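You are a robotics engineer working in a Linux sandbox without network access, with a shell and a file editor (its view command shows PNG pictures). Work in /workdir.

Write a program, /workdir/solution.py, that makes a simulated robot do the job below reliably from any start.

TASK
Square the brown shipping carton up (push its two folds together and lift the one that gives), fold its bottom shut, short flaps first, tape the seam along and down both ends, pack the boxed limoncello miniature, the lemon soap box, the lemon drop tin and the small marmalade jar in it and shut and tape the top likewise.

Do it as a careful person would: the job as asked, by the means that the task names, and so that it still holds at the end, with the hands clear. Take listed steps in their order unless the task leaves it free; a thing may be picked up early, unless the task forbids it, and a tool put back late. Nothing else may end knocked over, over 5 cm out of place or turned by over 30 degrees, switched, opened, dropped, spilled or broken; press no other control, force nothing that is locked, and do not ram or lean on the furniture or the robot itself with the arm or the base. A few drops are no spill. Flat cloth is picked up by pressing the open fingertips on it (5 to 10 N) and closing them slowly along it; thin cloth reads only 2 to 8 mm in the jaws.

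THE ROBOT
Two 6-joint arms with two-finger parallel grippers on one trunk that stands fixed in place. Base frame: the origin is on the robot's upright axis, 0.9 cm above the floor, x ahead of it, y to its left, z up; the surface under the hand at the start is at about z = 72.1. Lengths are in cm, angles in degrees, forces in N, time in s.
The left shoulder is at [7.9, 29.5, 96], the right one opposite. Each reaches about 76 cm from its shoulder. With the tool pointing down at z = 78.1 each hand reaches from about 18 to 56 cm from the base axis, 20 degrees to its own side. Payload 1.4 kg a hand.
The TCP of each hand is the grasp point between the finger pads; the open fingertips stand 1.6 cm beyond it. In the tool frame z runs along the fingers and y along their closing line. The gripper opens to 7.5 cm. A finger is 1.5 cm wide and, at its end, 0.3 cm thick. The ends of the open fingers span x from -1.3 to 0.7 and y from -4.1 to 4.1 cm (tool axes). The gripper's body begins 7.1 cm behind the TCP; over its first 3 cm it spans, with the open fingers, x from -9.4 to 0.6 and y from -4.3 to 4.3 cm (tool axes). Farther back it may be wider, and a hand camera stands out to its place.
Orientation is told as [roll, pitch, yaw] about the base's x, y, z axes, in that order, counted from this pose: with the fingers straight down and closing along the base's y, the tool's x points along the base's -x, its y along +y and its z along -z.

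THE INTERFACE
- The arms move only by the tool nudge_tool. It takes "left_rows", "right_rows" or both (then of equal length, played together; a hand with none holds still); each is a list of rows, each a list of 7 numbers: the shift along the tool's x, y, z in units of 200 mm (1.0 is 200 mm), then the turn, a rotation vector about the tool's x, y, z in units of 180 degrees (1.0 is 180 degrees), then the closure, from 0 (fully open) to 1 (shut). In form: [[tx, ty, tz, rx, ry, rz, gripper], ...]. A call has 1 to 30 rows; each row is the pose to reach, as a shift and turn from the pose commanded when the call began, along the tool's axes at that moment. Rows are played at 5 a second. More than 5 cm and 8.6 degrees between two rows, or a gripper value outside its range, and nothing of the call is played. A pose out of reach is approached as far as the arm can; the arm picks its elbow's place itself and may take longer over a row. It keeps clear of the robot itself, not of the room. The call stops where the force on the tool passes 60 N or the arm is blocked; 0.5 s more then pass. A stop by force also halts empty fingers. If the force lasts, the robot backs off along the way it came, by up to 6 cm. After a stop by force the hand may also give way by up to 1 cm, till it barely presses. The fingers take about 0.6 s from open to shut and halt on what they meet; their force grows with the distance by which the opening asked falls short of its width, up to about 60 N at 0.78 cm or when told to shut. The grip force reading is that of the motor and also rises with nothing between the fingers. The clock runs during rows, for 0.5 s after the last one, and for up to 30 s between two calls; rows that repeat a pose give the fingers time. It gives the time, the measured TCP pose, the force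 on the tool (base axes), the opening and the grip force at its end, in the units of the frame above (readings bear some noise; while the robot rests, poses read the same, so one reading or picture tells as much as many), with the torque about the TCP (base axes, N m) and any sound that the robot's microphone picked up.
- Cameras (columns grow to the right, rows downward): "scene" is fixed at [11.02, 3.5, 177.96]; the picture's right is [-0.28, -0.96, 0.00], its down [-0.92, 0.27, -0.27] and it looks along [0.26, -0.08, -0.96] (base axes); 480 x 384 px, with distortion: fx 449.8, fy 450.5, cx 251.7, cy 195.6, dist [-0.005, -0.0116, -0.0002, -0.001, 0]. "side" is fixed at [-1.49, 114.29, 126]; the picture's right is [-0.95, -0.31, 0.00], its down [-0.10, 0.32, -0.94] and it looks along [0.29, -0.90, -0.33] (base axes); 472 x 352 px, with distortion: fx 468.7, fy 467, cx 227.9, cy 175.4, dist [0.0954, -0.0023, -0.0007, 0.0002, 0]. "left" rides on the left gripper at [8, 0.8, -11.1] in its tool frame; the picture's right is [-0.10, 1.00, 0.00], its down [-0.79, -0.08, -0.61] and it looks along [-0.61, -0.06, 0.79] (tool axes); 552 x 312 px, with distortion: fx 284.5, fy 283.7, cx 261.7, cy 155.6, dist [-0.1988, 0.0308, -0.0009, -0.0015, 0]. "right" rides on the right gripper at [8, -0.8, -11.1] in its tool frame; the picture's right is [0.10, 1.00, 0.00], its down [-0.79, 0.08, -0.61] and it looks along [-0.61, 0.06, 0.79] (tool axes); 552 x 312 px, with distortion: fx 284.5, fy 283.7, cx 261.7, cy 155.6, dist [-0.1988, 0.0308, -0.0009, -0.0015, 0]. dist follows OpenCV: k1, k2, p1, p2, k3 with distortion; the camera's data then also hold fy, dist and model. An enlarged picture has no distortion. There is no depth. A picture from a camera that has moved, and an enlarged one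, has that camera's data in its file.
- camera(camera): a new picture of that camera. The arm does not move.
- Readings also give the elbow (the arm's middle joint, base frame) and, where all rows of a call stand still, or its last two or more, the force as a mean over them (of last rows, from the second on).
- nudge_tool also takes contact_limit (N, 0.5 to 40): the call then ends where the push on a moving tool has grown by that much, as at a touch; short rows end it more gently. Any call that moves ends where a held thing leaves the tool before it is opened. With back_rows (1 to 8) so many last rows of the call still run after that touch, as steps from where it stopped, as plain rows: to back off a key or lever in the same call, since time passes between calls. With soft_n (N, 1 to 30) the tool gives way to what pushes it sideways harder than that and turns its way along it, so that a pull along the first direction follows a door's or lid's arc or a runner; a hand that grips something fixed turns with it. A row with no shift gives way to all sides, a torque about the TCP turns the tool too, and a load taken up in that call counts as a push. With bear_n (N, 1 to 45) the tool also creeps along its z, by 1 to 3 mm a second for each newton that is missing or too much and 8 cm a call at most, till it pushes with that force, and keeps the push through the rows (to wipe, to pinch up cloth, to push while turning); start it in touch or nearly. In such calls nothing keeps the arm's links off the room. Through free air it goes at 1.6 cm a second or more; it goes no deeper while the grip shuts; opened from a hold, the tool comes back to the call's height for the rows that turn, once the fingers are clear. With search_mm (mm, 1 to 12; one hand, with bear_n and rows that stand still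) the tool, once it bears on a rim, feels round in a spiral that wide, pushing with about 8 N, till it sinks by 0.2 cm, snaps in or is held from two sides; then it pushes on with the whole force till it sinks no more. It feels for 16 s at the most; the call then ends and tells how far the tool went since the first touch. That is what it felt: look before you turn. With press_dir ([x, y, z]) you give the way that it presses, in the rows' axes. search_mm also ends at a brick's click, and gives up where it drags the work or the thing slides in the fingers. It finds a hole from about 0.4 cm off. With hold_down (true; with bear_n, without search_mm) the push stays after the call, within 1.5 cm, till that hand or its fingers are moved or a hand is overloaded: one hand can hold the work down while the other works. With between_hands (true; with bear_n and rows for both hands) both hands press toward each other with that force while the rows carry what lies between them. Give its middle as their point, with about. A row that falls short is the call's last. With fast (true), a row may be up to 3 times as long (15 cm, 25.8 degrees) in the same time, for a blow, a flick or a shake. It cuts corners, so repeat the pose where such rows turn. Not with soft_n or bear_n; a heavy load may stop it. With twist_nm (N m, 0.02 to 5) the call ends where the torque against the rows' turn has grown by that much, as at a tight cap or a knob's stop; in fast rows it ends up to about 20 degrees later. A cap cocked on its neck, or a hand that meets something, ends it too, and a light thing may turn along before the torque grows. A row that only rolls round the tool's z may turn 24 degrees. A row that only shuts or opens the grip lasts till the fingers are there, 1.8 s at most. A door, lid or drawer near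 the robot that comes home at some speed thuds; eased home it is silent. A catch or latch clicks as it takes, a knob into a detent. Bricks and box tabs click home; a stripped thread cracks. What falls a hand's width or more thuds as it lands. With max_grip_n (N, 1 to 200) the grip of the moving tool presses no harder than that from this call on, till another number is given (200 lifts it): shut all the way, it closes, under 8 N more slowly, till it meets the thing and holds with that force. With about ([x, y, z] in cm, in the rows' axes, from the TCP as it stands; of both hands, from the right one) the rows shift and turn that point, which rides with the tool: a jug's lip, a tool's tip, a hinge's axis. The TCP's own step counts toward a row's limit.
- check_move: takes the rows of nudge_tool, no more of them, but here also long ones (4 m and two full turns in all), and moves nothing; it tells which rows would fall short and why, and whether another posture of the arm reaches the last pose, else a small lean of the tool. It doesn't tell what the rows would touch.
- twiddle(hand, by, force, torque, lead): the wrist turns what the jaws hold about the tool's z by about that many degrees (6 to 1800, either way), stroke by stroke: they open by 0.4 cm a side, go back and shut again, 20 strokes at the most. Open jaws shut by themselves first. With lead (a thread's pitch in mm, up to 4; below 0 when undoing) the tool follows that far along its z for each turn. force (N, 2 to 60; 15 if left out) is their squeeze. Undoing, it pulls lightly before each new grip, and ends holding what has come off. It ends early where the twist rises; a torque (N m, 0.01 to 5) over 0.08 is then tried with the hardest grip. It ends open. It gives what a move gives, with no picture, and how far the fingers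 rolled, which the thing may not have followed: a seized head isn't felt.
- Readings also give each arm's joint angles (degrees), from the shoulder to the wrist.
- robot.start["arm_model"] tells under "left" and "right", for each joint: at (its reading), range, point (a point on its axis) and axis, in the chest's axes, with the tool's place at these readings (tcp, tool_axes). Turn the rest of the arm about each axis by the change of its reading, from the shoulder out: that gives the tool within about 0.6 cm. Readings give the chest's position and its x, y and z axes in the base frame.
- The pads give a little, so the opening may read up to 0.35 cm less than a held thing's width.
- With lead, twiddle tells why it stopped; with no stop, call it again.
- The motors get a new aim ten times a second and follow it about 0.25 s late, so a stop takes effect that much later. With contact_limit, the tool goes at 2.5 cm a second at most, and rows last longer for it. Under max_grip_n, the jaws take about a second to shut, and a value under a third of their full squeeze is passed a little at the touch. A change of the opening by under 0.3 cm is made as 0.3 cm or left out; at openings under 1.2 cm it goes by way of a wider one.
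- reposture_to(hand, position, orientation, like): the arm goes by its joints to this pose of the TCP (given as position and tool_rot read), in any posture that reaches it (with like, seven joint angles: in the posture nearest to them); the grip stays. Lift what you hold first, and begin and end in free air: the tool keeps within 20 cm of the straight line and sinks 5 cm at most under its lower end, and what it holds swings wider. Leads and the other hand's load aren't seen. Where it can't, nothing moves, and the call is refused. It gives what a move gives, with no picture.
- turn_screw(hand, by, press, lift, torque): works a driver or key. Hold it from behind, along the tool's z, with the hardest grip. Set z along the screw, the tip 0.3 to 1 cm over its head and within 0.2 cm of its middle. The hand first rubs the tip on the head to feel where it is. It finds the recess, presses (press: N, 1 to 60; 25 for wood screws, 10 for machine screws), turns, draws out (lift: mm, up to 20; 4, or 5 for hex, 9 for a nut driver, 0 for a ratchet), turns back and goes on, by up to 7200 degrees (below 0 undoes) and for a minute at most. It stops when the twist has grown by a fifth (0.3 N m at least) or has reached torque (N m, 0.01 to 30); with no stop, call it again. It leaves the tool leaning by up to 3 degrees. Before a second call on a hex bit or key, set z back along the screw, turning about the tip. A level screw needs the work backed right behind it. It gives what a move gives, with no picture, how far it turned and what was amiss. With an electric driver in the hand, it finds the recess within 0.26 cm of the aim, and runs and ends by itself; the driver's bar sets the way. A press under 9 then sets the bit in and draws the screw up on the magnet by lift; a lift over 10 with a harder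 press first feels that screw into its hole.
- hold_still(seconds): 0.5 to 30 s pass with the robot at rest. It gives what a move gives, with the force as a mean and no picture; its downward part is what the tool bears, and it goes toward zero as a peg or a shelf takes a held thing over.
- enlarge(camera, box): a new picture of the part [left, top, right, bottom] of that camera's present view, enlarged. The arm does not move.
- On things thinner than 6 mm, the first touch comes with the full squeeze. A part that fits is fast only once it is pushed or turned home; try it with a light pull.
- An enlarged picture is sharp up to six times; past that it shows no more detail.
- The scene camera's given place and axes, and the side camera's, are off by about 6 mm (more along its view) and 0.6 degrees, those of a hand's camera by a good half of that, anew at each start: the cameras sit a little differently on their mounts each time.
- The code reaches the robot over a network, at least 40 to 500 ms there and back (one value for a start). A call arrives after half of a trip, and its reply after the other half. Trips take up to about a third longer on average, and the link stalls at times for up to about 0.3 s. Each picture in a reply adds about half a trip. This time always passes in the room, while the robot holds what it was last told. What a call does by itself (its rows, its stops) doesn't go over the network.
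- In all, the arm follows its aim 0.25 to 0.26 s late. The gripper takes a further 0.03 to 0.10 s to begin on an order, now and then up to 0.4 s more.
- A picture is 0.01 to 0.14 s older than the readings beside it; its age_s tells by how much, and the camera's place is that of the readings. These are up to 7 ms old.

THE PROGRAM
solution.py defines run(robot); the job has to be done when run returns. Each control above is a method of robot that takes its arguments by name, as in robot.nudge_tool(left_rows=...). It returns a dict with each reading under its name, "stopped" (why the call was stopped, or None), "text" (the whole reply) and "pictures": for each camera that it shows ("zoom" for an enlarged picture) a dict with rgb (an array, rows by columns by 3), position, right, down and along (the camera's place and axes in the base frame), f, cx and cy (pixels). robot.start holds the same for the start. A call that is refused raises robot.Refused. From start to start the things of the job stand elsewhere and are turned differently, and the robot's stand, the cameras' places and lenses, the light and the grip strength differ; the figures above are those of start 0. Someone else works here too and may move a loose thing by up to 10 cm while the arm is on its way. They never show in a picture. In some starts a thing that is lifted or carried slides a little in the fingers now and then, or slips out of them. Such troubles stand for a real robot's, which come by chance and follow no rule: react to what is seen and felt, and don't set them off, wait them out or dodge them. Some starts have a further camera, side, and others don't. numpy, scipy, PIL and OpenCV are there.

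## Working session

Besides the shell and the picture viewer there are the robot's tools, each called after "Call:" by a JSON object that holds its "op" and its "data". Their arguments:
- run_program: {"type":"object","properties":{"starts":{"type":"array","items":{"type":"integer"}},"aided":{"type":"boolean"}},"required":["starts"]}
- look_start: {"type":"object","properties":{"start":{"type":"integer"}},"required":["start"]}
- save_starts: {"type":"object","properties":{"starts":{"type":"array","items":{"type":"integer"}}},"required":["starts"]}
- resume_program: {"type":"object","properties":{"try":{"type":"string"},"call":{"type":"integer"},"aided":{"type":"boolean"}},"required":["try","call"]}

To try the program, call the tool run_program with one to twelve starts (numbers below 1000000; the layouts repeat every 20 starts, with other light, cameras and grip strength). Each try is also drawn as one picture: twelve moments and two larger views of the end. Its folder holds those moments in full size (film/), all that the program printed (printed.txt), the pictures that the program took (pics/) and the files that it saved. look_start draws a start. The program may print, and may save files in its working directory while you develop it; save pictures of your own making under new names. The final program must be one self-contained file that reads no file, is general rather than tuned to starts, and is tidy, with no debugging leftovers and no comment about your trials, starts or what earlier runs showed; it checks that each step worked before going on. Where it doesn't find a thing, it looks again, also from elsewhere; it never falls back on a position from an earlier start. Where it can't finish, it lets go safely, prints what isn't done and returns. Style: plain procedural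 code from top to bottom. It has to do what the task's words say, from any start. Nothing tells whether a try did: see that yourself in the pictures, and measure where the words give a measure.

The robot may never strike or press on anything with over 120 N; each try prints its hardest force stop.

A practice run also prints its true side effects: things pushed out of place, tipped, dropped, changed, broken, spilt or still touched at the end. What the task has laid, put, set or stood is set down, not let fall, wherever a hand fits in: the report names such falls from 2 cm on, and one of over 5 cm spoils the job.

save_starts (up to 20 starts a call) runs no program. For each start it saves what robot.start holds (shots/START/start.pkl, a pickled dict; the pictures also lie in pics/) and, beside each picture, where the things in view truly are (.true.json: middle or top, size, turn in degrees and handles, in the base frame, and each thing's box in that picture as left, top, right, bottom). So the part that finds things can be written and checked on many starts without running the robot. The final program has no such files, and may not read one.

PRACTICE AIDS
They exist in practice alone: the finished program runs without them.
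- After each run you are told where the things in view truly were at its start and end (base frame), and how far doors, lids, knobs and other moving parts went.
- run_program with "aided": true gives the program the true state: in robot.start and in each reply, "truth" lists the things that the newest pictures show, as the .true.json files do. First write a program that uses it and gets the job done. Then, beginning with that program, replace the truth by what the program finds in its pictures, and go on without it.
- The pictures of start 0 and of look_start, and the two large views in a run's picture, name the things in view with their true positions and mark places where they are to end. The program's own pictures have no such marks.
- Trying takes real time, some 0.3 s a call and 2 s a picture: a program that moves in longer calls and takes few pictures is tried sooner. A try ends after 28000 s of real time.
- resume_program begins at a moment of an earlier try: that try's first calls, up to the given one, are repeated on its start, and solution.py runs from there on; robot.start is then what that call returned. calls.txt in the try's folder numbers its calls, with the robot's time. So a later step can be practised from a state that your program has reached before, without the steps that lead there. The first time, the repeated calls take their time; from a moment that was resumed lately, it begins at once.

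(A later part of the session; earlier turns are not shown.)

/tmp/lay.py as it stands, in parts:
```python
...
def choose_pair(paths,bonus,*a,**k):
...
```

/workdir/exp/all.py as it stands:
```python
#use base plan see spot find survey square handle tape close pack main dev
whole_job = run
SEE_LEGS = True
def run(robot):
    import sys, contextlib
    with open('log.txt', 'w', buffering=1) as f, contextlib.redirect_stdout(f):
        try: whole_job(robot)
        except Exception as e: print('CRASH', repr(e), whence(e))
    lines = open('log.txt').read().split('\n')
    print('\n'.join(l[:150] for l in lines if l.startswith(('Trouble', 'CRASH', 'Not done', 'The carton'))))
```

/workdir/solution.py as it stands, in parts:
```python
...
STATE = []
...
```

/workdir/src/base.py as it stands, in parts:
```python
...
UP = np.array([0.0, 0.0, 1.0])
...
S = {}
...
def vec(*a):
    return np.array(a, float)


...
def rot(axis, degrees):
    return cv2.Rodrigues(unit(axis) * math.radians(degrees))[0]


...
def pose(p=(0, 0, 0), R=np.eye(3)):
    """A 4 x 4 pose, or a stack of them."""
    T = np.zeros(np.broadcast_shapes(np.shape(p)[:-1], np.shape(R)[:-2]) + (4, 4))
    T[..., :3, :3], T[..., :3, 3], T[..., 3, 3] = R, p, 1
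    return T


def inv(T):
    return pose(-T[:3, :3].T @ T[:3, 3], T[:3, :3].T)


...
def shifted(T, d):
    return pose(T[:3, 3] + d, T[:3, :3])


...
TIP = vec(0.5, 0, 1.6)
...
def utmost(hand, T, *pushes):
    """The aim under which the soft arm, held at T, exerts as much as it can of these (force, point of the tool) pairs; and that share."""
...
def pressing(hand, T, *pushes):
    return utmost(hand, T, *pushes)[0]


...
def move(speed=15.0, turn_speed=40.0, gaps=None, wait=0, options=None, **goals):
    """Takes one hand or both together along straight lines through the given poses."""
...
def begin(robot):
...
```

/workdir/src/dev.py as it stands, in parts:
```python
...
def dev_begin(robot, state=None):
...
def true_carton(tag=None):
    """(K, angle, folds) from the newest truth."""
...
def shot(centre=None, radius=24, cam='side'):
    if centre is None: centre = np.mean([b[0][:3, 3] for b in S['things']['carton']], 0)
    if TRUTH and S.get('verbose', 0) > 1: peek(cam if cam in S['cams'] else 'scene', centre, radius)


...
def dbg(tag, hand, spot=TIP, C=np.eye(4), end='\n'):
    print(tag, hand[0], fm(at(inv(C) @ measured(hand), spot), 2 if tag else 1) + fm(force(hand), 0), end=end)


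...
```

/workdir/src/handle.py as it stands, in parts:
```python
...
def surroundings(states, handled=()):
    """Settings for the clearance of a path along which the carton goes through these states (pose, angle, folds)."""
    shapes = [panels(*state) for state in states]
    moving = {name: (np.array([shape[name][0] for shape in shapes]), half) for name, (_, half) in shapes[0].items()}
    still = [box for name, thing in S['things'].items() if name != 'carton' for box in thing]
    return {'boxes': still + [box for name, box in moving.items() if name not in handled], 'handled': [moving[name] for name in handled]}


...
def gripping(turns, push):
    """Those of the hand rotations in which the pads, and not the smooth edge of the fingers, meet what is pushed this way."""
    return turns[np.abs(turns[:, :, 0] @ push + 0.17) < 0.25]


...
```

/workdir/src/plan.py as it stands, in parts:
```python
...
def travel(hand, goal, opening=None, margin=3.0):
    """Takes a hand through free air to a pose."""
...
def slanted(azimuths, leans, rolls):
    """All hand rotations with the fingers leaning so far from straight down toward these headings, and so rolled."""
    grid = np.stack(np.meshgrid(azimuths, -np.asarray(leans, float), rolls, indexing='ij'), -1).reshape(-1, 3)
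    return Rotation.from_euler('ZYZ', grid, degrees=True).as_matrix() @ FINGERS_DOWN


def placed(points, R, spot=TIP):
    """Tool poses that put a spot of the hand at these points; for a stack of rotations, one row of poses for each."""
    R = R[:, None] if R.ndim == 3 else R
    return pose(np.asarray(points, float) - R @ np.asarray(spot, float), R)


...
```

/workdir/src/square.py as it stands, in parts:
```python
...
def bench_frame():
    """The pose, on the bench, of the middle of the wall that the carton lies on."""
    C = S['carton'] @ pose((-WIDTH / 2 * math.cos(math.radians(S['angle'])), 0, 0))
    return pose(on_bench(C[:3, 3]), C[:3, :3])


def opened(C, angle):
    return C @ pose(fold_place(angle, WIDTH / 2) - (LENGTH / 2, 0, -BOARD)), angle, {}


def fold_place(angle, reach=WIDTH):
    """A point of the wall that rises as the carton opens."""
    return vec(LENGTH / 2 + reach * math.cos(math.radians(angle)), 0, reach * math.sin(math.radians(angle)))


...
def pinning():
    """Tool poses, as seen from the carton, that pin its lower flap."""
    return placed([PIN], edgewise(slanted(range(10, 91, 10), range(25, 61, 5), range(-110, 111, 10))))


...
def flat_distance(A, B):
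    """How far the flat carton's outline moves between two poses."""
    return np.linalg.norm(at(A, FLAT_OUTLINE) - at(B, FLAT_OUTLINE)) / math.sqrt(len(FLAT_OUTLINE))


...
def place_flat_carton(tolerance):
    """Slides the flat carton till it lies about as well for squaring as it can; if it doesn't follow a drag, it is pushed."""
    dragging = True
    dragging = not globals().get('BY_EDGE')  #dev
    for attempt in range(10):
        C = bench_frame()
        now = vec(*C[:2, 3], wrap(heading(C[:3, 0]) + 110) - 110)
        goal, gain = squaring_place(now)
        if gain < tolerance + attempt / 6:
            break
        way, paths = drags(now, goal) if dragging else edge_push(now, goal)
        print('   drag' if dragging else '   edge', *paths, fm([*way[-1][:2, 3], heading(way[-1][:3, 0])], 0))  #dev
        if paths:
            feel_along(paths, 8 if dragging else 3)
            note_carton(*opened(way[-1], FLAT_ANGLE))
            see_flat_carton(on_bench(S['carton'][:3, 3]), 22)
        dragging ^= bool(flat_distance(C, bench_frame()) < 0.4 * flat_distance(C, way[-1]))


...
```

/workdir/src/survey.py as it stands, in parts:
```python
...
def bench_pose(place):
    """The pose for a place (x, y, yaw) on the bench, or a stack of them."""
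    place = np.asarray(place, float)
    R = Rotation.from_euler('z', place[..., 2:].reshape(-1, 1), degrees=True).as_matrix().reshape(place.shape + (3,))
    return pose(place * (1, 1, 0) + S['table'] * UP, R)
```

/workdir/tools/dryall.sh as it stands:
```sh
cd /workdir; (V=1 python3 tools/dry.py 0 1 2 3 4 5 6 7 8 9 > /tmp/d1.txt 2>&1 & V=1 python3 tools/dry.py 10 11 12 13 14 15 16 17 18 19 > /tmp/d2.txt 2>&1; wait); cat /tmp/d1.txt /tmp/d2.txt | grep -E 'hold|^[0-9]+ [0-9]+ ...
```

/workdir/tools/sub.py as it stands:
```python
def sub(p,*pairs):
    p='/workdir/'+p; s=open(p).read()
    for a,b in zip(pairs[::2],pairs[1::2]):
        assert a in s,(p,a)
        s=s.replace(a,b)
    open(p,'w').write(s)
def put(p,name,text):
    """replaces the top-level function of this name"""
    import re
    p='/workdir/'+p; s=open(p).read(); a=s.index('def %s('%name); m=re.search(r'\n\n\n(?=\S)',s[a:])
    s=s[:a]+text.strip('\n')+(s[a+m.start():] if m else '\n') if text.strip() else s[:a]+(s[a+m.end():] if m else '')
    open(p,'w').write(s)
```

```bash
cd /workdir && cat > exp/o1.py <<'E'
#use base plan see spot find survey square handle tape close pack main dev
SEE_LEGS = False
def run(robot):
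    begin(robot); dev_begin(robot, STATE); S['verbose'] = 2
    C, now = bench_frame(), S['angle']
    angles = np.r_[np.linspace(now - 12, 136, 9), 120, 100, 82]
    states = [opened(C, a) for a in np.maximum(angles, now)]
    points = [fold_place(a) - fold_place(max(a, 90), 2.2) + fold_place(0, 0) for a in angles]
    pushes = placed(points, gripping(slanted(range(90, 271, 15), (10, 20, 30, 40), range(0, 360, 15)), vec(-1, 0, 0)))
    pins = C @ pinning().repeat(len(angles), 1)
    bonus = {'left': 8 * utmost('left', pins[:, 0], (-17 * UP, TIP))[1] + np.minimum(pins[:, 0, 2, 0], 0), 'right': -pushes[:, 0, 0, 2]}
    pair = choose_pair({'left': pins, 'right': C @ pushes}, bonus, opening=0.1, touching=True, **surroundings(states, ['right', 'back']))
    pin, way = pair['left'][0], pair['right']
    print('push axes', (inv(C) @ way[0])[:3, :3].T)
    thrusts = [C[:3, :3] @ rot((0, -1, 0), a) @ UP * np.clip(a - rest, 0, 54) / 6 for a, rest in zip(angles, np.repeat((now, 85), (9, 3)))]
    travel('left', pin @ pose((0, 0, -5)), 0.1)
    move(speed=4, left=[shifted(pin, 1.2 * UP), pin, pressing('left', pin, (-17 * UP, TIP))])
    S['robot'].camera(camera='left')
    travel('right', shifted(way[0], 2 * C[:3, 0]), 0.1)
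    for k in range(7):
        move(speed=7, right=pressing('right', way[k], (thrusts[k], TIP)), left=pressing('left', pin, (-thrusts[k] * (1, 1, 0) - 17 * UP, TIP)))
        shot(); S['robot'].camera(camera='right'); shot(cam='scene'); print('a %.0f' % angles[k]); dbg('', 'right', TIP, C); dbg('', 'left', TIP, C); true_carton('')
E
python3 tools/build.py exp/o1.py 105_start109/ck_c165
```

```text
105_start109/ck_c165 call 165
```

Call:
{"op": "resume_program", "data": {"try": "105_start109", "call": 165, "aided": true}}

```text
start 109: the program ran to its end; ended at 377 s after 32 calls; force stops 0; side effects: order carton right is still touched; order carton front bottom is still touched; picture: runs/106_start109/film.png
truly, at the start (base frame, cm): boxed limoncello miniature middle [40.3, 16.9, 74.7], turned -107.0 degrees; brown shipping carton inside top [27.4, -15.9, 79.9], turned -11.0 degrees; lemon soap box middle [31.9, 20.0, 74.3], turned -107.0 degrees; lemon drop tin middle [52.3, 17.7, 74.4], turned -110.0 degrees; small marmalade jar middle [48.9, 8.5, 75.0], turned -110.0 degrees; brown shipping carton back bottom flap middle [41.3, -23.2, 73.1], turned to 0.0 degrees (shut 90.0, open 0.0); brown shipping carton back wall middle [43.0, -14.5, 73.1], turned to 178.0 degrees (shut 90.0, open 0.0); brown shipping carton front bottom flap middle [26.6, -20.3, 72.2], turned to 0.0 degrees (shut 90.0, open 0.0); brown shipping carton left bottom flap middle [23.2, -19.2, 72.9], turned to 0.0 degrees (shut 90.0, open 0.0); brown shipping carton left wall middle [24.9, -10.9, 72.9], turned to 2.0 degrees (shut 90.0, open 0.0); brown shipping carton back top flap middle [44.7, -5.8, 73.1], turned to 0.0 degrees (shut 90.0, open 0.0);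 brown shipping carton front top flap middle [30.0, -2.9, 72.2], turned to 0.0 degrees (shut 90.0, open 0.0); brown shipping carton left top flap middle [26.5, -2.6, 72.9], turned to 0.0 degrees (shut 90.0, open 0.0); brown shipping carton right top flap middle [48.1, -6.8, 72.5], turned to -0.0 degrees (shut 90.0, open 0.0); order board middle [42.2, 16.2, 72.4], turned -110.0 degrees; blue tape gun middle [34.3, -49.9, 74.9], turned 20.0 degrees
truly, at the end (base frame, cm): brown shipping carton middle [45.5, -12.6, 72.2], turned -109.0 degrees; boxed limoncello miniature middle [40.3, 16.9, 74.7], turned -107.0 degrees; brown shipping carton inside top [41.3, -11.2, 79.9], turned -109.0 degrees; lemon soap box middle [31.9, 20.0, 74.3], turned -107.0 degrees; lemon drop tin middle [52.3, 17.7, 74.4], turned -110.0 degrees; small marmalade jar middle [48.9, 8.5, 75.0], turned -110.0 degrees; brown shipping carton front bottom flap middle [37.1, -9.8, 72.2], turned to -0.0 degrees (shut 90.0, open 0.0); brown shipping carton right wall middle [43.0, -20.1, 79.2], turned to 115.9 degrees (shut 90.0, open 0.0); brown shipping carton right bottom flap middle [35.0, -17.4, 79.2], turned to -0.0 degrees (shut 90.0, open 0.0); brown shipping carton right top flap middle [51.1, -22.8, 79.2], turned to -0.1 degrees (shut 90.0, open 0.0); brown shipping carton back wall middle [47.6, -6.4, 86.1], turned to 64.1 degrees (shut 90.0, open 0.0); brown shipping carton back bottom flap middle [39.2, -3.6, 86.1], turned to 0.0 degrees (shut 90.0, open 0.0); brown shipping carton back top flap middle [56.1, -9.2, 86.0], turned to 0.5 degrees (shut 90.0, open 0.0); brown shipping carton left bottom flap middle [42.1, 3.8, 79.1], turned to 0.3 degrees (shut 90.0, open 0.0); brown shipping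 carton front top flap middle [54.0, -15.5, 72.2], turned to 0.2 degrees (shut 90.0, open 0.0); brown shipping carton left wall middle [50.2, 1.1, 79.1], turned to 115.9 degrees (shut 90.0, open 0.0)
truly, parts that move: brown shipping carton back bottom flap turns from 90 (shut) to 0 (open) degrees: 0 at the start, 0 to 0 on the way, 0 at the end; brown shipping carton back wall turns from 90 (shut) to 0 (open) degrees: 178 at the start, 64.1 to 178 on the way, 64.1 at the end; brown shipping carton front bottom flap turns from 90 (shut) to 0 (open) degrees: 0 at the start, 0 to 0.2 on the way, -0 at the end; brown shipping carton left bottom flap turns from 90 (shut) to 0 (open) degrees: 0 at the start, 0 to 0.4 on the way, 0.3 at the end; brown shipping carton left wall turns from 90 (shut) to 0 (open) degrees: 2 at the start, 2 to 115.9 on the way, 115.9 at the end; brown shipping carton back top flap turns from 90 (shut) to 0 (open) degrees: 0 at the start, 0 to 0.5 on the way, 0.5 at the end; brown shipping carton front top flap turns from 90 (shut) to 0 (open) degrees: 0 at the start, 0 to 0.2 on the way, 0.2 at the end; brown shipping carton left top flap turns from 90 (shut) to 0 (open) degrees: 0 at the start, 0 to 0.4 on the way, 0.4 at the end
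   apart 6.9
push axes [[ 0.34 -0.82 -0.45]
 [-0.71 -0.54  0.45]
 [-0.62  0.17 -0.77]]
a 18
 r (25.4 -0.1 2.2)(2 -1 -0)
 l (1.2 -11.4 0.3)(-3 0 20)
[173]  carton (43.6 -17.9 77.0) e az -109 z 0.00 fz 0.00 nz 1.00 ang 38.0  
a 33
 r (23.5 0.1 5.8)(-2 -0 -0)
 l (1.2 -11.4 0.3)(-4 2 19)
[177]  carton (43.6 -17.9 77.0) e az -109 z 0.00 fz 0.00 nz 1.00 ang 38.0  
a 48
 r (20.5 0.1 9.2)(0 -1 -1)
 l (1.4 -11.5 0.3)(-2 3 20)
[181]  carton (44.0 -17.0 78.1) e az -109 z 0.00 fz -0.00 nz 1.00 ang 49.5  
a 62
 r (16.5 -0.2 12.1)(2 -2 -2)
 l (1.6 -11.5 0.4)(-2 5 19)
[185]  carton (44.7 -15.0 79.4) e az -109 z 0.00 fz 0.00 nz 1.00 ang 68.0  
a 77
 r (12.0 -0.4 13.7)(3 -3 -2)
 l (1.7 -11.4 0.5)(-0 6 20)
[189]  carton (45.5 -12.7 79.9) e az -109 z 0.00 fz 0.00 nz 1.00 ang 87.4  
a 92
 r (8.0 -0.3 14.4)(-2 -1 -1)
 l (2.1 -11.3 0.6)(1 6 17)
[193]  carton (46.1 -10.9 79.7) e az -109 z 0.00 fz -0.00 nz 1.00 ang 103.9  
a 106
 r (5.1 -0.5 13.4)(-2 -2 1)
 l (2.1 -11.3 0.6)(0 7 19)
[197]  carton (46.6 -9.5 79.1) e az -109 z -0.00 fz -0.00 nz 1.00 ang 115.9
```

```bash
cd /workdir && cat > /tmp/e.py <<'E'
exec(open('tools/sub.py').read())
sub('src/square.py',
"fold_place(max(a, 90), 2.2)", "fold_place(max(a, 90), 3)",
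"""    thrusts = [C[:3, :3] @ rot((0, -1, 0), a) @ UP * np.clip(a - rest, 0, 54) / 6 for a, rest in zip(angles, np.repeat((now, 85), (9, 3)))]
""",
"""    strengths = np.r_[np.clip((angles[:8] - now) / 8, 0, 5), 10, 4, 1.5, 0]
    thrusts = [C[:3, :3] @ rot((0, -1, 0), a) @ UP * strength for a, strength in zip(angles, strengths)]
""",
"""        dragging ^= bool(flat_distance(C, bench_frame()) < 0.4 * flat_distance(C, way[-1]))
""",
"""        progress = flat_distance(C, bench_pose(goal)) - flat_distance(bench_frame(), bench_pose(goal))
        dragging ^= bool(progress < 0.25 * flat_distance(C, way[-1]))
""")
E
python3 /tmp/e.py; bash tools/dryall.sh 2>&1 | cut -c1-170 | tail -45
```

```text
2.9/0.83/11.9 2.7/0.98/7.6 2.9/0.85/12.6 2.7/1.00/8.5 0 31s 661 lay_carton.r(-0.1,12) bend.r(0.2,23) 
2.9/0.82/11.9 2.7/0.95/8.1 2.8/0.82/12.9 2.4/1.00/9.1 1 25s 646 lay_carton.r(0.1,5) bend.r(0.2,24) bend_over.r(0.8,4) 
2.9/0.82/12.1 2.7/0.95/8.0 2.8/0.83/12.9 2.4/1.00/9.2 2 27s 672 lay_carton.r(0.1,7) bend.r(0.2,28) 
2.9/0.83/11.8 2.7/0.98/7.6 2.9/0.83/13.1 2.3/1.00/7.5 3 26s 705 bend.r(0.6,5) lay_carton.r(-0.1,11) bend.r(0.2,23) bend_over.r(1.7,7) 
2.9/0.83/11.8 2.7/0.98/7.6 2.9/0.84/12.8 2.7/1.00/8.2 4 28s 706 bend.r(0.6,5) lay_carton.r(-0.1,10) bend.r(0.2,21) 
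2.9/0.83/11.9 2.7/0.98/7.6 2.9/0.84/12.9 2.7/0.99/8.3 5 28s 690 bend.r(1.2,7) bend.r(0.6,7) lay_carton.r(-0.1,11) bend.r(0.2,20) 
2.9/0.84/11.8 2.5/1.00/7.9 2.9/0.82/13.3 2.7/0.92/8.3 6 25s 695 lay_carton.r(0.3,5) bend.r(0.2,21) 
2.9/0.83/11.7 2.7/0.98/7.6 2.9/0.84/12.6 2.7/1.00/8.1 7 28s 713 bend.r(0.6,6) lay_carton.r(-0.1,9) bend.r(0.2,20) 
2.9/0.83/11.9 2.7/0.98/7.6 2.9/0.84/12.8 2.7/0.99/8.3 8 29s 709 bend.r(1.2,7) bend.r(0.6,6) lay_carton.r(-0.1,11) bend.r(0.2,22) 
2.9/0.84/11.8 2.7/0.98/7.5 2.9/0.85/12.7 2.7/1.00/8.3 9 27s 673 lay_carton.r(-0.0,12) bend.r(0.2,23) 
2.9/0.83/11.9 2.7/0.99/7.7 2.9/0.84/12.8 2.7/1.00/8.2 10 28s 708 bend.r(0.6,6) lay_carton.r(0.1,3) bend.r(0.2,22) bend_over.r(1.7,6) 
2.9/0.83/11.8 2.7/0.98/7.6 2.9/0.84/12.8 2.7/1.00/8.2 11 32s 741 bend.r(1.2,6) bend.r(0.6,6) lay_carton.r(-0.1,11) bend.r(0.2,21) 
2.8/0.68/13.9 1.9/0.76/9.0 2.8/0.84/12.8 2.5/1.00/9.1 12 23s 615 plan_carry.r(0.4,4) plan_carry.r(2.1,4) swing_gun.r(7.1,3) lay_carton.r(-1.0,6) bend.r(0.2,25) bend_over.
2.8/0.81/12.4 2.4/0.91/8.2 2.8/0.84/12.8 2.7/1.00/9.9 13 26s 627 plan_carry.r(2.1,5) lay_carton.r(-0.5,6) bend.r(0.2,26) 
2.9/0.84/11.7 2.7/0.98/7.5 2.9/0.83/12.9 2.4/1.00/7.5 14 27s 706 lay_carton.r(-0.0,11) bend.r(0.2,21) 
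2.9/0.83/11.9 2.7/1.00/7.7 2.9/0.84/12.9 2.7/1.00/8.3 15 29s 727 lay_carton.r(0.1,4) bend.r(0.2,23) 
2.9/0.83/11.9 2.6/1.00/8.1 2.9/0.82/13.2 2.7/0.92/8.3 16 26s 697 lay_carton.r(0.1,5) bend.r(0.2,23) bend_over.r(1.7,7) 
2.9/0.83/11.9 2.7/0.98/7.6 2.9/0.84/12.9 2.7/1.00/8.3 17 31s 727 lay_carton.r(-0.1,12) bend.r(0.2,23) 
2.9/0.83/11.9 2.7/1.00/8.0 2.8/0.84/12.7 2.7/1.00/9.9 18 26s 624 lay_carton.r(0.2,4) bend.r(0.2,22) 
2.9/0.83/11.9 2.7/0.98/7.6 2.9/0.84/12.8 2.7/1.00/8.2 19 27s 689 bend.r(1.2,7) bend.r(0.6,7) lay_carton.r(-0.1,11) bend.r(0.2,20) 
```

```bash
cd /workdir && python3 tools/build.py exp/all.py && df -h /workdir | tail -1
```

```text
/dev/vda        252G  5.8G   76G   8% /
```

Call:
{"op": "run_program", "data": {"starts": [109,112,113,114,115,116,117,118,107,110,108,103], "aided": true}}

```text
start 109: the program ran to its end; ended at 1821 s after 1068 calls; force stops 0; side effects: none; picture: runs/107_start109/film.png
truly, at the start (base frame, cm): boxed limoncello miniature middle [40.3, 16.9, 74.7], turned -107.0 degrees; brown shipping carton inside top [27.4, -15.9, 79.9], turned -11.0 degrees; lemon soap box middle [31.9, 20.0, 74.3], turned -107.0 degrees; lemon drop tin middle [52.3, 17.7, 74.4], turned -110.0 degrees; small marmalade jar middle [48.9, 8.5, 75.0], turned -110.0 degrees; brown shipping carton back bottom flap middle [41.3, -23.2, 73.1], turned to 0.0 degrees (shut 90.0, open 0.0); brown shipping carton back wall middle [43.0, -14.5, 73.1], turned to 178.0 degrees (shut 90.0, open 0.0); brown shipping carton front bottom flap middle [26.6, -20.3, 72.2], turned to 0.0 degrees (shut 90.0, open 0.0); brown shipping carton left bottom flap middle [23.2, -19.2, 72.9], turned to 0.0 degrees (shut 90.0, open 0.0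); brown shipping carton left wall middle [24.9, -10.9, 72.9], turned to 2.0 degrees (shut 90.0, open 0.0); brown shipping carton back top flap middle [44.7, -5.8, 73.1], turned to 0.0 degrees (shut 90.0, open 0.0); brown shipping carton front top flap middle [30.0, -2.9, 72.2], turned to 0.0 degrees (shut 90.0, open 0.0); brown shipping carton left top flap middle [26.5, -2.6, 72.9], turned to 0.0 degrees (shut 90.0, open 0.0); brown shipping carton right top flap middle [48.1, -6.8, 72.5], turned to -0.0 degrees (shut 90.0, open 0.0); order board middle [42.2, 16.2, 72.4], turned -110.0 degrees; blue tape gun middle [34.3, -49.9, 74.9], turned 20.0 degrees
truly, at the end (base frame, cm): brown shipping carton middle [49.6, -10.5, 77.3], turned -47.0 degrees; boxed limoncello miniature middle [46.3, -10.4, 74.5], turned 135.0 degrees; brown shipping carton inside top [44.0, -15.8, 72.8], turned -47.0 degrees; lemon soap box middle [39.0, -12.4, 74.2], turned 133.0 degrees; lemon drop tin middle [40.0, -12.8, 77.2], turned 134.0 degrees; small marmalade jar middle [44.5, -17.6, 74.8], turned 92.0 degrees
truly, parts that move: brown shipping carton back bottom flap turns from 90 (shut) to 0 (open) degrees: 0 at the start, -4.9 to 90.3 on the way, 90 at the end; brown shipping carton back wall turns from 90 (shut) to 0 (open) degrees: 178 at the start, 45 to 178 on the way, 91.3 at the end; brown shipping carton front bottom flap turns from 90 (shut) to 0 (open) degrees: 0 at the start, -7.8 to 90.3 on the way, 90 at the end; brown shipping carton left bottom flap turns from 90 (shut) to 0 (open) degrees: 0 at the start, -0.8 to 152 on the way, 89.7 at the end; brown shipping carton left wall turns from 90 (shut) to 0 (open) degrees: 2 at the start, 2 to 135 on the way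, 88.7 at the end; brown shipping carton back top flap turns from 90 (shut) to 0 (open) degrees: 0 at the start, -2.2 to 90.3 on the way, 90.3 at the end; brown shipping carton front top flap turns from 90 (shut) to 0 (open) degrees: 0 at the start, -2 to 90.3 on the way, 90.3 at the end; brown shipping carton left top flap turns from 90 (shut) to 0 (open) degrees: 0 at the start, -54.5 to 113.3 on the way, 90 at the end
[ WARN:0@1390.257] global loadsave.cpp:1063 imwrite_ Unsupported depth image for selected encoder is fallbacked to CV_8U.
The carton is packed, and taped at both ends.

start 112: the program ran to its end; ended at 2044 s after 1071 calls; force stops 0; side effects: none; picture: runs/107_start112/film.png
truly, at the start (base frame, cm): brown shipping carton middle [25.0, -27.7, 72.8], turned -126.0 degrees; boxed limoncello miniature middle [42.7, -0.6, 75.3], turned -60.0 degrees; brown shipping carton inside top [21.4, -25.1, 80.5], turned -126.0 degrees; lemon soap box middle [35.2, -4.4, 74.9], turned -60.0 degrees; lemon drop tin middle [49.9, 7.9, 74.9], turned -63.0 degrees; small marmalade jar middle [53.9, 0.1, 75.5], turned -63.0 degrees; terracotta tile middle [41.7, 44.4, 73.1], turned -103.0 degrees; brown shipping carton left top flap middle [34.0, -29.8, 73.5], turned to 0.0 degrees (shut 90.0, open 0.0); brown shipping carton front top flap middle [32.2, -32.8, 72.8], turned to 0.0 degrees (shut 90.0, open 0.0); folded blue t-shirt middle [60.4, 39.1, 77.8], turned -103.0 degrees; brown shipping carton left wall middle [27.1, -24.8, 73.5], turned to 2.0 degrees (shut 90.0, open 0.0); folded blue t-shirt middle [60.4, 38.6, 75.7], turned -102.0 degrees; folded blue t-shirt middle [60.4, 39.2, 73.7], turned -105.0 degrees; brown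 shipping carton back top flap middle [23.5, -45.0, 73.8], turned to 0.0 degrees (shut 90.0, open 0.0); brown shipping carton left bottom flap middle [20.2, -19.9, 73.5], turned to 0.0 degrees (shut 90.0, open 0.0); brown shipping carton back wall middle [16.3, -39.9, 73.8], turned to 178.0 degrees (shut 90.0, open 0.0)
truly, at the end (base frame, cm): brown shipping carton middle [52.6, -21.4, 77.9], turned -51.0 degrees; boxed limoncello miniature middle [49.2, -21.3, 75.2], turned 134.0 degrees; brown shipping carton inside top [46.6, -26.2, 73.4], turned -51.0 degrees; lemon soap box middle [42.2, -22.9, 74.9], turned 129.0 degrees; lemon drop tin middle [42.9, -23.3, 77.8], turned 15.0 degrees; small marmalade jar middle [46.5, -28.2, 75.3], turned 124.0 degrees; brown shipping carton back top flap middle [43.6, -28.7, 83.0], turned to 90.3 degrees (shut 90.0, open 0.0); brown shipping carton left top flap middle [42.0, -20.5, 82.6], turned to 90.0 degrees (shut 90.0, open 0.0); brown shipping carton back wall middle [40.6, -31.0, 77.9], turned to 90.2 degrees (shut 90.0, open 0.0); brown shipping carton right top flap middle [51.2, -32.0, 82.5], turned to 90.6 degrees (shut 90.0, open 0.0); brown shipping carton front top flap middle [49.6, -23.8, 83.0], turned to 90.3 degrees (shut 90.0, open 0.0)
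truly, parts that move: brown shipping carton left top flap turns from 90 (shut) to 0 (open) degrees: 0 at the start, -62.9 to 107.3 on the way, 90 at the end; brown shipping carton front top flap turns from 90 (shut) to 0 (open) degrees: 0 at the start, -1.7 to 90.3 on the way, 90.3 at the end; brown shipping carton left wall turns from 90 (shut) to 0 (open) degrees: 2 at the start, 2 to 135 on the way, 89.8 at the end; brown shipping carton back top flap turns from 90 (shut) to 0 (open) degrees: 0 at the start, -2.1 to 90.3 on the way, 90.3 at the end; brown shipping carton left bottom flap turns from 90 (shut) to 0 (open) degrees: 0 at the start, -0.7 to 157.9 on the way, 89.7 at the end; brown shipping carton back wall turns from 90 (shut) to 0 (open) degrees: 178 at the start, 45 to 178 on the way, 90.2 at the end; brown shipping carton front bottom flap turns from 90 (shut) to 0 (open) degrees: 0 at the start, -2.4 to 90.3 on the way, 90 at the end; brown shipping carton back bottom flap turns from 90 (shut) to 0 (open) degrees: 0 at the start, -2.8 to 90.3 on the way, 90 at the end
[ WARN:0@1800.211] global loadsave.cpp:1063 imwrite_ Unsupported depth image for selected encoder is fallbacked to CV_8U.
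The carton is packed, and taped at both ends.

start 113: the program ran to its end; ended at 2020 s after 1003 calls; force stops 0; side effects: none; picture: runs/107_start113/film.png
truly, at the start (base frame, cm): brown shipping carton middle [38.7, -27.6, 72.3], turned -112.0 degrees; boxed limoncello miniature middle [48.2, 4.4, 74.9], turned 155.0 degrees; brown shipping carton inside top [34.5, -26.0, 80.0], turned -112.0 degrees; lemon soap box middle [52.0, 11.6, 74.5], turned 155.0 degrees; lemon drop tin middle [47.8, -6.7, 74.4], turned 152.0 degrees; small marmalade jar middle [39.1, -2.1, 74.9], turned 152.0 degrees; terracotta tile middle [37.2, 49.5, 72.6], turned -91.0 degrees; folded blue t-shirt middle [56.7, 48.3, 77.3], turned -90.0 degrees; brown shipping carton front bottom flap middle [30.4, -24.3, 72.3], turned to 0.0 degrees (shut 90.0, open 0.0); folded blue t-shirt middle [56.7, 47.8, 75.2], turned -89.0 degrees; brown shipping carton back bottom flap middle [24.9, -38.2, 73.2], turned to 0.0 degrees (shut 90.0, open 0.0); brown shipping carton back wall middle [33.1, -41.5, 73.2], turned to 178.0 degrees (shut 90.0, open 0.0); brown shipping carton left bottom flap middle [32.1, -21.2, 73.0], turned to 0.0 degrees (shut 90.0, open 0.0); brown shipping carton left wall middle [40.0, -24.3, 73.0], turned to 2.0 degrees (shut 90.0, open 0.0); folded blue t-shirt middle [56.6, 48.4, 73.2], turned -92.0 degrees; brown shipping carton front top flap middle [46.9, -30.9, 72.3], turned to 0.0 degrees (shut 90.0, open 0.0)
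truly, at the end (base frame, cm): brown shipping carton middle [40.9, -17.3, 77.4], turned -55.0 degrees; boxed limoncello miniature middle [37.2, -16.7, 74.7], turned -54.0 degrees; brown shipping carton inside top [34.6, -21.6, 72.9], turned -55.0 degrees; lemon soap box middle [30.5, -18.1, 74.4], turned -56.0 degrees; lemon drop tin middle [30.9, -18.4, 77.4], turned -24.0 degrees; small marmalade jar middle [34.6, -24.2, 74.6], turned 71.0 degrees; brown shipping carton back top flap middle [31.5, -24.0, 82.4], turned to 90.3 degrees (shut 90.0, open 0.0); brown shipping carton right top flap middle [38.8, -27.8, 82.1], turned to 90.0 degrees (shut 90.0, open 0.0); brown shipping carton front top flap middle [37.8, -19.4, 82.4], turned to 90.3 degrees (shut 90.0, open 0.0); brown shipping carton back wall middle [28.4, -26.2, 77.4], turned to 91.0 degrees (shut 90.0, open 0.0); brown shipping carton left top flap middle [30.5, -15.7, 82.1], turned to 90.0 degrees (shut 90.0, open 0.0); brown shipping carton right wall middle [41.0, -30.9, 77.4], turned to 89.0 degrees (shut 90.0, open 0.0)
truly, parts that move: brown shipping carton front bottom flap turns from 90 (shut) to 0 (open) degrees: 0 at the start, -2.9 to 90.3 on the way, 90 at the end; brown shipping carton back bottom flap turns from 90 (shut) to 0 (open) degrees: 0 at the start, -3.6 to 90.3 on the way, 90 at the end; brown shipping carton back wall turns from 90 (shut) to 0 (open) degrees: 178 at the start, 45 to 178 on the way, 91 at the end; brown shipping carton left bottom flap turns from 90 (shut) to 0 (open) degrees: 0 at the start, -0.8 to 158.6 on the way, 89.7 at the end; brown shipping carton left wall turns from 90 (shut) to 0 (open) degrees: 2 at the start, 2 to 135 on the way, 89 at the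 end; brown shipping carton front top flap turns from 90 (shut) to 0 (open) degrees: 0 at the start, -1.7 to 90.3 on the way, 90.3 at the end; brown shipping carton back top flap turns from 90 (shut) to 0 (open) degrees: 0 at the start, -6 to 90.3 on the way, 90.3 at the end; brown shipping carton left top flap turns from 90 (shut) to 0 (open) degrees: 0 at the start, -57.1 to 104.3 on the way, 90 at the end
[ WARN:0@1590.157] global loadsave.cpp:1063 imwrite_ Unsupported depth image for selected encoder is fallbacked to CV_8U.
The carton is packed, and taped at both ends.

start 114: the program ran to its end; ended at 1860 s after 1024 calls; force stops 0; side effects: none; picture: runs/107_start114/film.png
truly, at the start (base frame, cm): brown shipping carton middle [39.8, -17.6, 73.2], turned -66.0 degrees; boxed limoncello miniature middle [44.1, 11.1, 75.9], turned 61.0 degrees; brown shipping carton inside top [35.7, -19.5, 80.9], turned -66.0 degrees; lemon soap box middle [51.5, 6.4, 75.4], turned 61.0 degrees; lemon drop tin middle [32.4, 13.0, 75.4], turned 58.0 degrees; small marmalade jar middle [37.3, 20.8, 75.9], turned 58.0 degrees; brown shipping carton left bottom flap middle [30.6, -17.9, 73.8], turned to 0.0 degrees (shut 90.0, open 0.0); brown shipping carton left wall middle [38.3, -14.4, 73.8], turned to 2.0 degrees (shut 90.0, open 0.0); brown shipping carton front bottom flap middle [31.7, -21.3, 73.2], turned to 0.0 degrees (shut 90.0, open 0.0); brown shipping carton left top flap middle [46.1, -10.9, 73.8], turned to 0.0 degrees (shut 90.0, open 0.0); brown shipping carton front top flap middle [47.9, -14.0, 73.2], turned to 0.0 degrees (shut 90.0, open 0.0); brown shipping carton back wall middle [45.9, -31.3, 74.1], turned to 178.0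 degrees (shut 90.0, open 0.0); brown shipping carton back bottom flap middle [37.8, -35.0, 74.1], turned to 0.0 degrees (shut 90.0, open 0.0); brown shipping carton back top flap middle [54.0, -27.6, 74.1], turned to 0.0 degrees (shut 90.0, open 0.0); terracotta tile middle [45.4, 53.7, 73.5], turned -96.0 degrees; order board middle [42.3, 12.2, 73.4], turned 58.0 degrees
truly, at the end (base frame, cm): brown shipping carton middle [53.5, -11.0, 78.3], turned -47.0 degrees; boxed limoncello miniature middle [50.2, -11.0, 75.6], turned 136.0 degrees; brown shipping carton inside top [47.9, -16.3, 73.8], turned -47.0 degrees; lemon soap box middle [43.4, -13.4, 75.3], turned -47.0 degrees; lemon drop tin middle [43.9, -13.8, 78.4], turned 59.0 degrees; small marmalade jar middle [48.7, -17.7, 75.5], turned -21.0 degrees; brown shipping carton back top flap middle [45.6, -19.4, 83.3], turned to 90.2 degrees (shut 90.0, open 0.0)
truly, parts that move: brown shipping carton left bottom flap turns from 90 (shut) to 0 (open) degrees: 0 at the start, -0.5 to 156.8 on the way, 89.7 at the end; brown shipping carton left wall turns from 90 (shut) to 0 (open) degrees: 2 at the start, 2 to 135 on the way, 87.5 at the end; brown shipping carton front bottom flap turns from 90 (shut) to 0 (open) degrees: 0 at the start, -3.9 to 90.3 on the way, 90 at the end; brown shipping carton left top flap turns from 90 (shut) to 0 (open) degrees: 0 at the start, -55.9 to 112.2 on the way, 90 at the end; brown shipping carton front top flap turns from 90 (shut) to 0 (open) degrees: 0 at the start, -1.4 to 90.3 on the way, 90.3 at the end; brown shipping carton back wall turns from 90 (shut) to 0 (open) degrees: 178 at the start, 45 to 178 on the way, 92.5 at the end; brown shipping carton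 back bottom flap turns from 90 (shut) to 0 (open) degrees: 0 at the start, -4.5 to 90.3 on the way, 90 at the end; brown shipping carton back top flap turns from 90 (shut) to 0 (open) degrees: 0 at the start, -4.9 to 90.3 on the way, 90.2 at the end
[ WARN:0@1345.835] global loadsave.cpp:1063 imwrite_ Unsupported depth image for selected encoder is fallbacked to CV_8U.
The carton is packed, and taped at both ends.

start 115: the program ran to its end; ended at 2259 s after 1093 calls; force stops 0; side effects: order mini broken; picture: runs/107_start115/film.png
truly, at the start (base frame, cm): brown shipping carton middle [49.6, -11.7, 72.2], turned -96.0 degrees; boxed limoncello miniature middle [62.2, 21.3, 74.7], turned 172.0 degrees; brown shipping carton inside top [45.1, -11.2, 79.9], turned -96.0 degrees; lemon soap box middle [63.9, 29.9, 74.3], turned 172.0 degrees; lemon drop tin middle [64.5, 9.8, 74.2], turned 169.0 degrees; small marmalade jar middle [55.7, 11.5, 74.8], turned 169.0 degrees; brown shipping carton front bottom flap middle [40.7, -10.8, 72.2], turned to 0.0 degrees (shut 90.0, open 0.0); brown shipping carton left bottom flap middle [41.5, -7.3, 72.8], turned to 0.0 degrees (shut 90.0, open 0.0); brown shipping carton back bottom flap middle [39.2, -25.7, 73.1], turned to 0.0 degrees (shut 90.0, open 0.0); brown shipping carton right bottom flap middle [39.2, -29.2, 72.4], turned to -0.0 degrees (shut 90.0, open 0.0); brown shipping carton left wall middle [49.9, -8.2, 72.8], turned to 2.0 degrees (shut 90.0, open 0.0); brown shipping carton back wall middle [48.0, -26.6, 73.1], turned to 178.0 degrees (shut 90.0, open 0.0); brown shipping carton left top flap middle [58.4, -9.1, 72.8], turned to 0.0 degrees (shut 90.0, open 0.0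); brown shipping carton front top flap middle [58.4, -12.6, 72.2], turned to 0.0 degrees (shut 90.0, open 0.0); brown shipping carton back top flap middle [56.9, -27.5, 73.1], turned to 0.0 degrees (shut 90.0, open 0.0); order board middle [61.8, 19.3, 72.4], turned 169.0 degrees
truly, at the end (base frame, cm): brown shipping carton middle [53.9, -7.6, 77.2], turned -44.0 degrees; boxed limoncello miniature middle [50.6, -7.9, 74.7], turned -38.0 degrees; brown shipping carton inside top [48.6, -13.2, 72.8], turned -44.0 degrees; lemon soap box middle [44.1, -10.4, 74.3], turned -44.0 degrees; lemon drop tin middle [44.7, -10.7, 77.3], turned 7.0 degrees; small marmalade jar middle [49.0, -15.2, 74.6], turned 79.0 degrees
truly, parts that move: brown shipping carton front bottom flap turns from 90 (shut) to 0 (open) degrees: 0 at the start, -3.3 to 90.3 on the way, 90 at the end; brown shipping carton left bottom flap turns from 90 (shut) to 0 (open) degrees: 0 at the start, -0.3 to 158.8 on the way, 89.7 at the end; brown shipping carton back bottom flap turns from 90 (shut) to 0 (open) degrees: 0 at the start, -3.2 to 90.3 on the way, 90 at the end; brown shipping carton right bottom flap turns from 90 (shut) to 0 (open) degrees: -0 at the start, -6.4 to 156.2 on the way, 89.7 at the end; brown shipping carton left wall turns from 90 (shut) to 0 (open) degrees: 2 at the start, 2 to 135 on the way, 88.7 at the end; brown shipping carton back wall turns from 90 (shut) to 0 (open) degrees: 178 at the start, 45 to 178 on the way, 91.3 at the end; brown shipping carton left top flap turns from 90 (shut) to 0 (open) degrees: 0 at the start, -46.3 to 109.2 on the way, 90 at the end; brown shipping carton front top flap turns from 90 (shut) to 0 (open) degrees: 0 at the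 start, -2.5 to 90.3 on the way, 90.3 at the end
[ WARN:0@1522.756] global loadsave.cpp:1063 imwrite_ Unsupported depth image for selected encoder is fallbacked to CV_8U.
Trouble: a hand met something
The carton is packed, and taped at both ends.

start 116: the program ran to its end; ended at 2360 s after 1240 calls; force stops 0; side effects: none; picture: runs/107_start116/film.png
truly, at the start (base frame, cm): brown shipping carton middle [39.3, -18.8, 73.0], turned -67.0 degrees; boxed limoncello miniature middle [45.1, 11.9, 75.6], turned -35.0 degrees; brown shipping carton inside top [35.2, -20.5, 80.7], turned -67.0 degrees; lemon soap box middle [39.9, 5.1, 75.1], turned -35.0 degrees; lemon drop tin middle [47.8, 23.3, 75.2], turned -38.0 degrees; small marmalade jar middle [55.4, 17.4, 75.8], turned -38.0 degrees; brown shipping carton left bottom flap middle [30.1, -18.9, 73.7], turned to 0.0 degrees (shut 90.0, open 0.0); brown shipping carton front bottom flap middle [31.1, -22.3, 73.0], turned to 0.0 degrees (shut 90.0, open 0.0); brown shipping carton left wall middle [37.9, -15.5, 73.7], turned to 2.0 degrees (shut 90.0, open 0.0); brown shipping carton back bottom flap middle [37.0, -36.0, 73.9], turned to 0.0 degrees (shut 90.0, open 0.0); terracotta tile middle [38.3, 55.7, 73.3], turned -87.0 degrees; brown shipping carton back wall middle [45.2, -32.5, 73.9], turned to 178.0 degrees (shut 90.0, open 0.0); brown shipping carton left top flap middle [45.7, -12.2, 73.7], turned to 0.0 degrees (shut 90.0, open 0.0); brown shipping carton front top flap middle [47.4, -15.3, 73.0], turned to 0.0 degrees (shut 90.0, open 0.0); brown shipping carton back top flap middle [53.3, -29.0, 73.9], turned to 0.0 degrees (shut 90.0, open 0.0); folded blue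 t-shirt middle [57.8, 55.7, 78.0], turned -87.0 degrees
truly, at the end (base frame, cm): brown shipping carton middle [51.4, -12.8, 78.1], turned -45.0 degrees; boxed limoncello miniature middle [48.0, -13.2, 75.5], turned -41.0 degrees; brown shipping carton inside top [46.0, -18.2, 73.6], turned -45.0 degrees; lemon soap box middle [41.2, -15.4, 75.1], turned 135.0 degrees; lemon drop tin middle [41.7, -15.6, 78.2], turned -57.0 degrees; small marmalade jar middle [46.0, -20.6, 75.6], turned -105.0 degrees; brown shipping carton back top flap middle [43.3, -21.0, 83.1], turned to 90.3 degrees (shut 90.0, open 0.0)
truly, parts that move: brown shipping carton left bottom flap turns from 90 (shut) to 0 (open) degrees: 0 at the start, -0.5 to 155.5 on the way, 89.7 at the end; brown shipping carton front bottom flap turns from 90 (shut) to 0 (open) degrees: 0 at the start, -4 to 90.3 on the way, 90 at the end; brown shipping carton left wall turns from 90 (shut) to 0 (open) degrees: 2 at the start, 2 to 135 on the way, 89.5 at the end; brown shipping carton back bottom flap turns from 90 (shut) to 0 (open) degrees: 0 at the start, -5.2 to 90.3 on the way, 90 at the end; brown shipping carton back wall turns from 90 (shut) to 0 (open) degrees: 178 at the start, 45 to 178 on the way, 90.5 at the end; brown shipping carton left top flap turns from 90 (shut) to 0 (open) degrees: 0 at the start, -48.2 to 107 on the way, 90 at the end; brown shipping carton front top flap turns from 90 (shut) to 0 (open) degrees: 0 at the start, -2.9 to 90.3 on the way, 90.3 at the end; brown shipping carton back top flap turns from 90 (shut) to 0 (open) degrees: 0 at the start, -4.9 to 90.3 on the way, 90.3 at the end
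[ WARN:0@1507.753] global loadsave.cpp:1063 imwrite_ Unsupported depth image for selected encoder is fallbacked to CV_8U.
Trouble: the tape does not hold the top shut
Trouble: the tape does not hold the top shut
The carton is packed, and taped at both ends.

start 117: the program ran to its end; ended at 2661 s after 1461 calls; force stops 0; side effects: none; picture: runs/107_start117/film.png
truly, at the start (base frame, cm): brown shipping carton middle [32.2, -7.0, 72.3], turned 14.0 degrees; boxed limoncello miniature middle [29.3, 21.7, 74.9], turned -64.0 degrees; brown shipping carton inside top [33.3, -11.3, 79.9], turned 14.0 degrees; lemon soap box middle [22.0, 18.5, 74.4], turned -64.0 degrees; lemon drop tin middle [36.4, 30.0, 74.4], turned -67.0 degrees; small marmalade jar middle [40.2, 21.2, 74.9], turned -67.0 degrees; brown shipping carton left wall middle [28.8, -7.8, 72.9], turned to 2.0 degrees (shut 90.0, open 0.0); brown shipping carton left top flap middle [26.7, 0.4, 72.9], turned to 0.0 degrees (shut 90.0, open 0.0); brown shipping carton front top flap middle [30.0, 1.6, 72.3], turned to 0.0 degrees (shut 90.0, open 0.0); brown shipping carton left bottom flap middle [30.9, -16.1, 72.9], turned to 0.0 degrees (shut 90.0, open 0.0); brown shipping carton front bottom flap middle [34.4, -15.6, 72.3], turned to 0.0 degrees (shut 90.0, open 0.0); brown shipping carton back wall middle [46.8, -3.3, 73.2], turned to 178.0 degrees (shut 90.0, open 0.0); brown shipping carton back top flap middle [44.6, 5.4, 73.2], turned to 0.0 degrees (shut 90.0, open 0.0); order board middle [31.0, 22.4, 72.5], turned -67.0 degrees; brown shipping carton back bottom flap middle [49.0, -11.9, 73.2], turned to 0.0 degrees (shut 90.0, open 0.0); brown shipping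 carton right top flap middle [48.1, 5.8, 72.5], turned to -0.0 degrees (shut 90.0, open 0.0)
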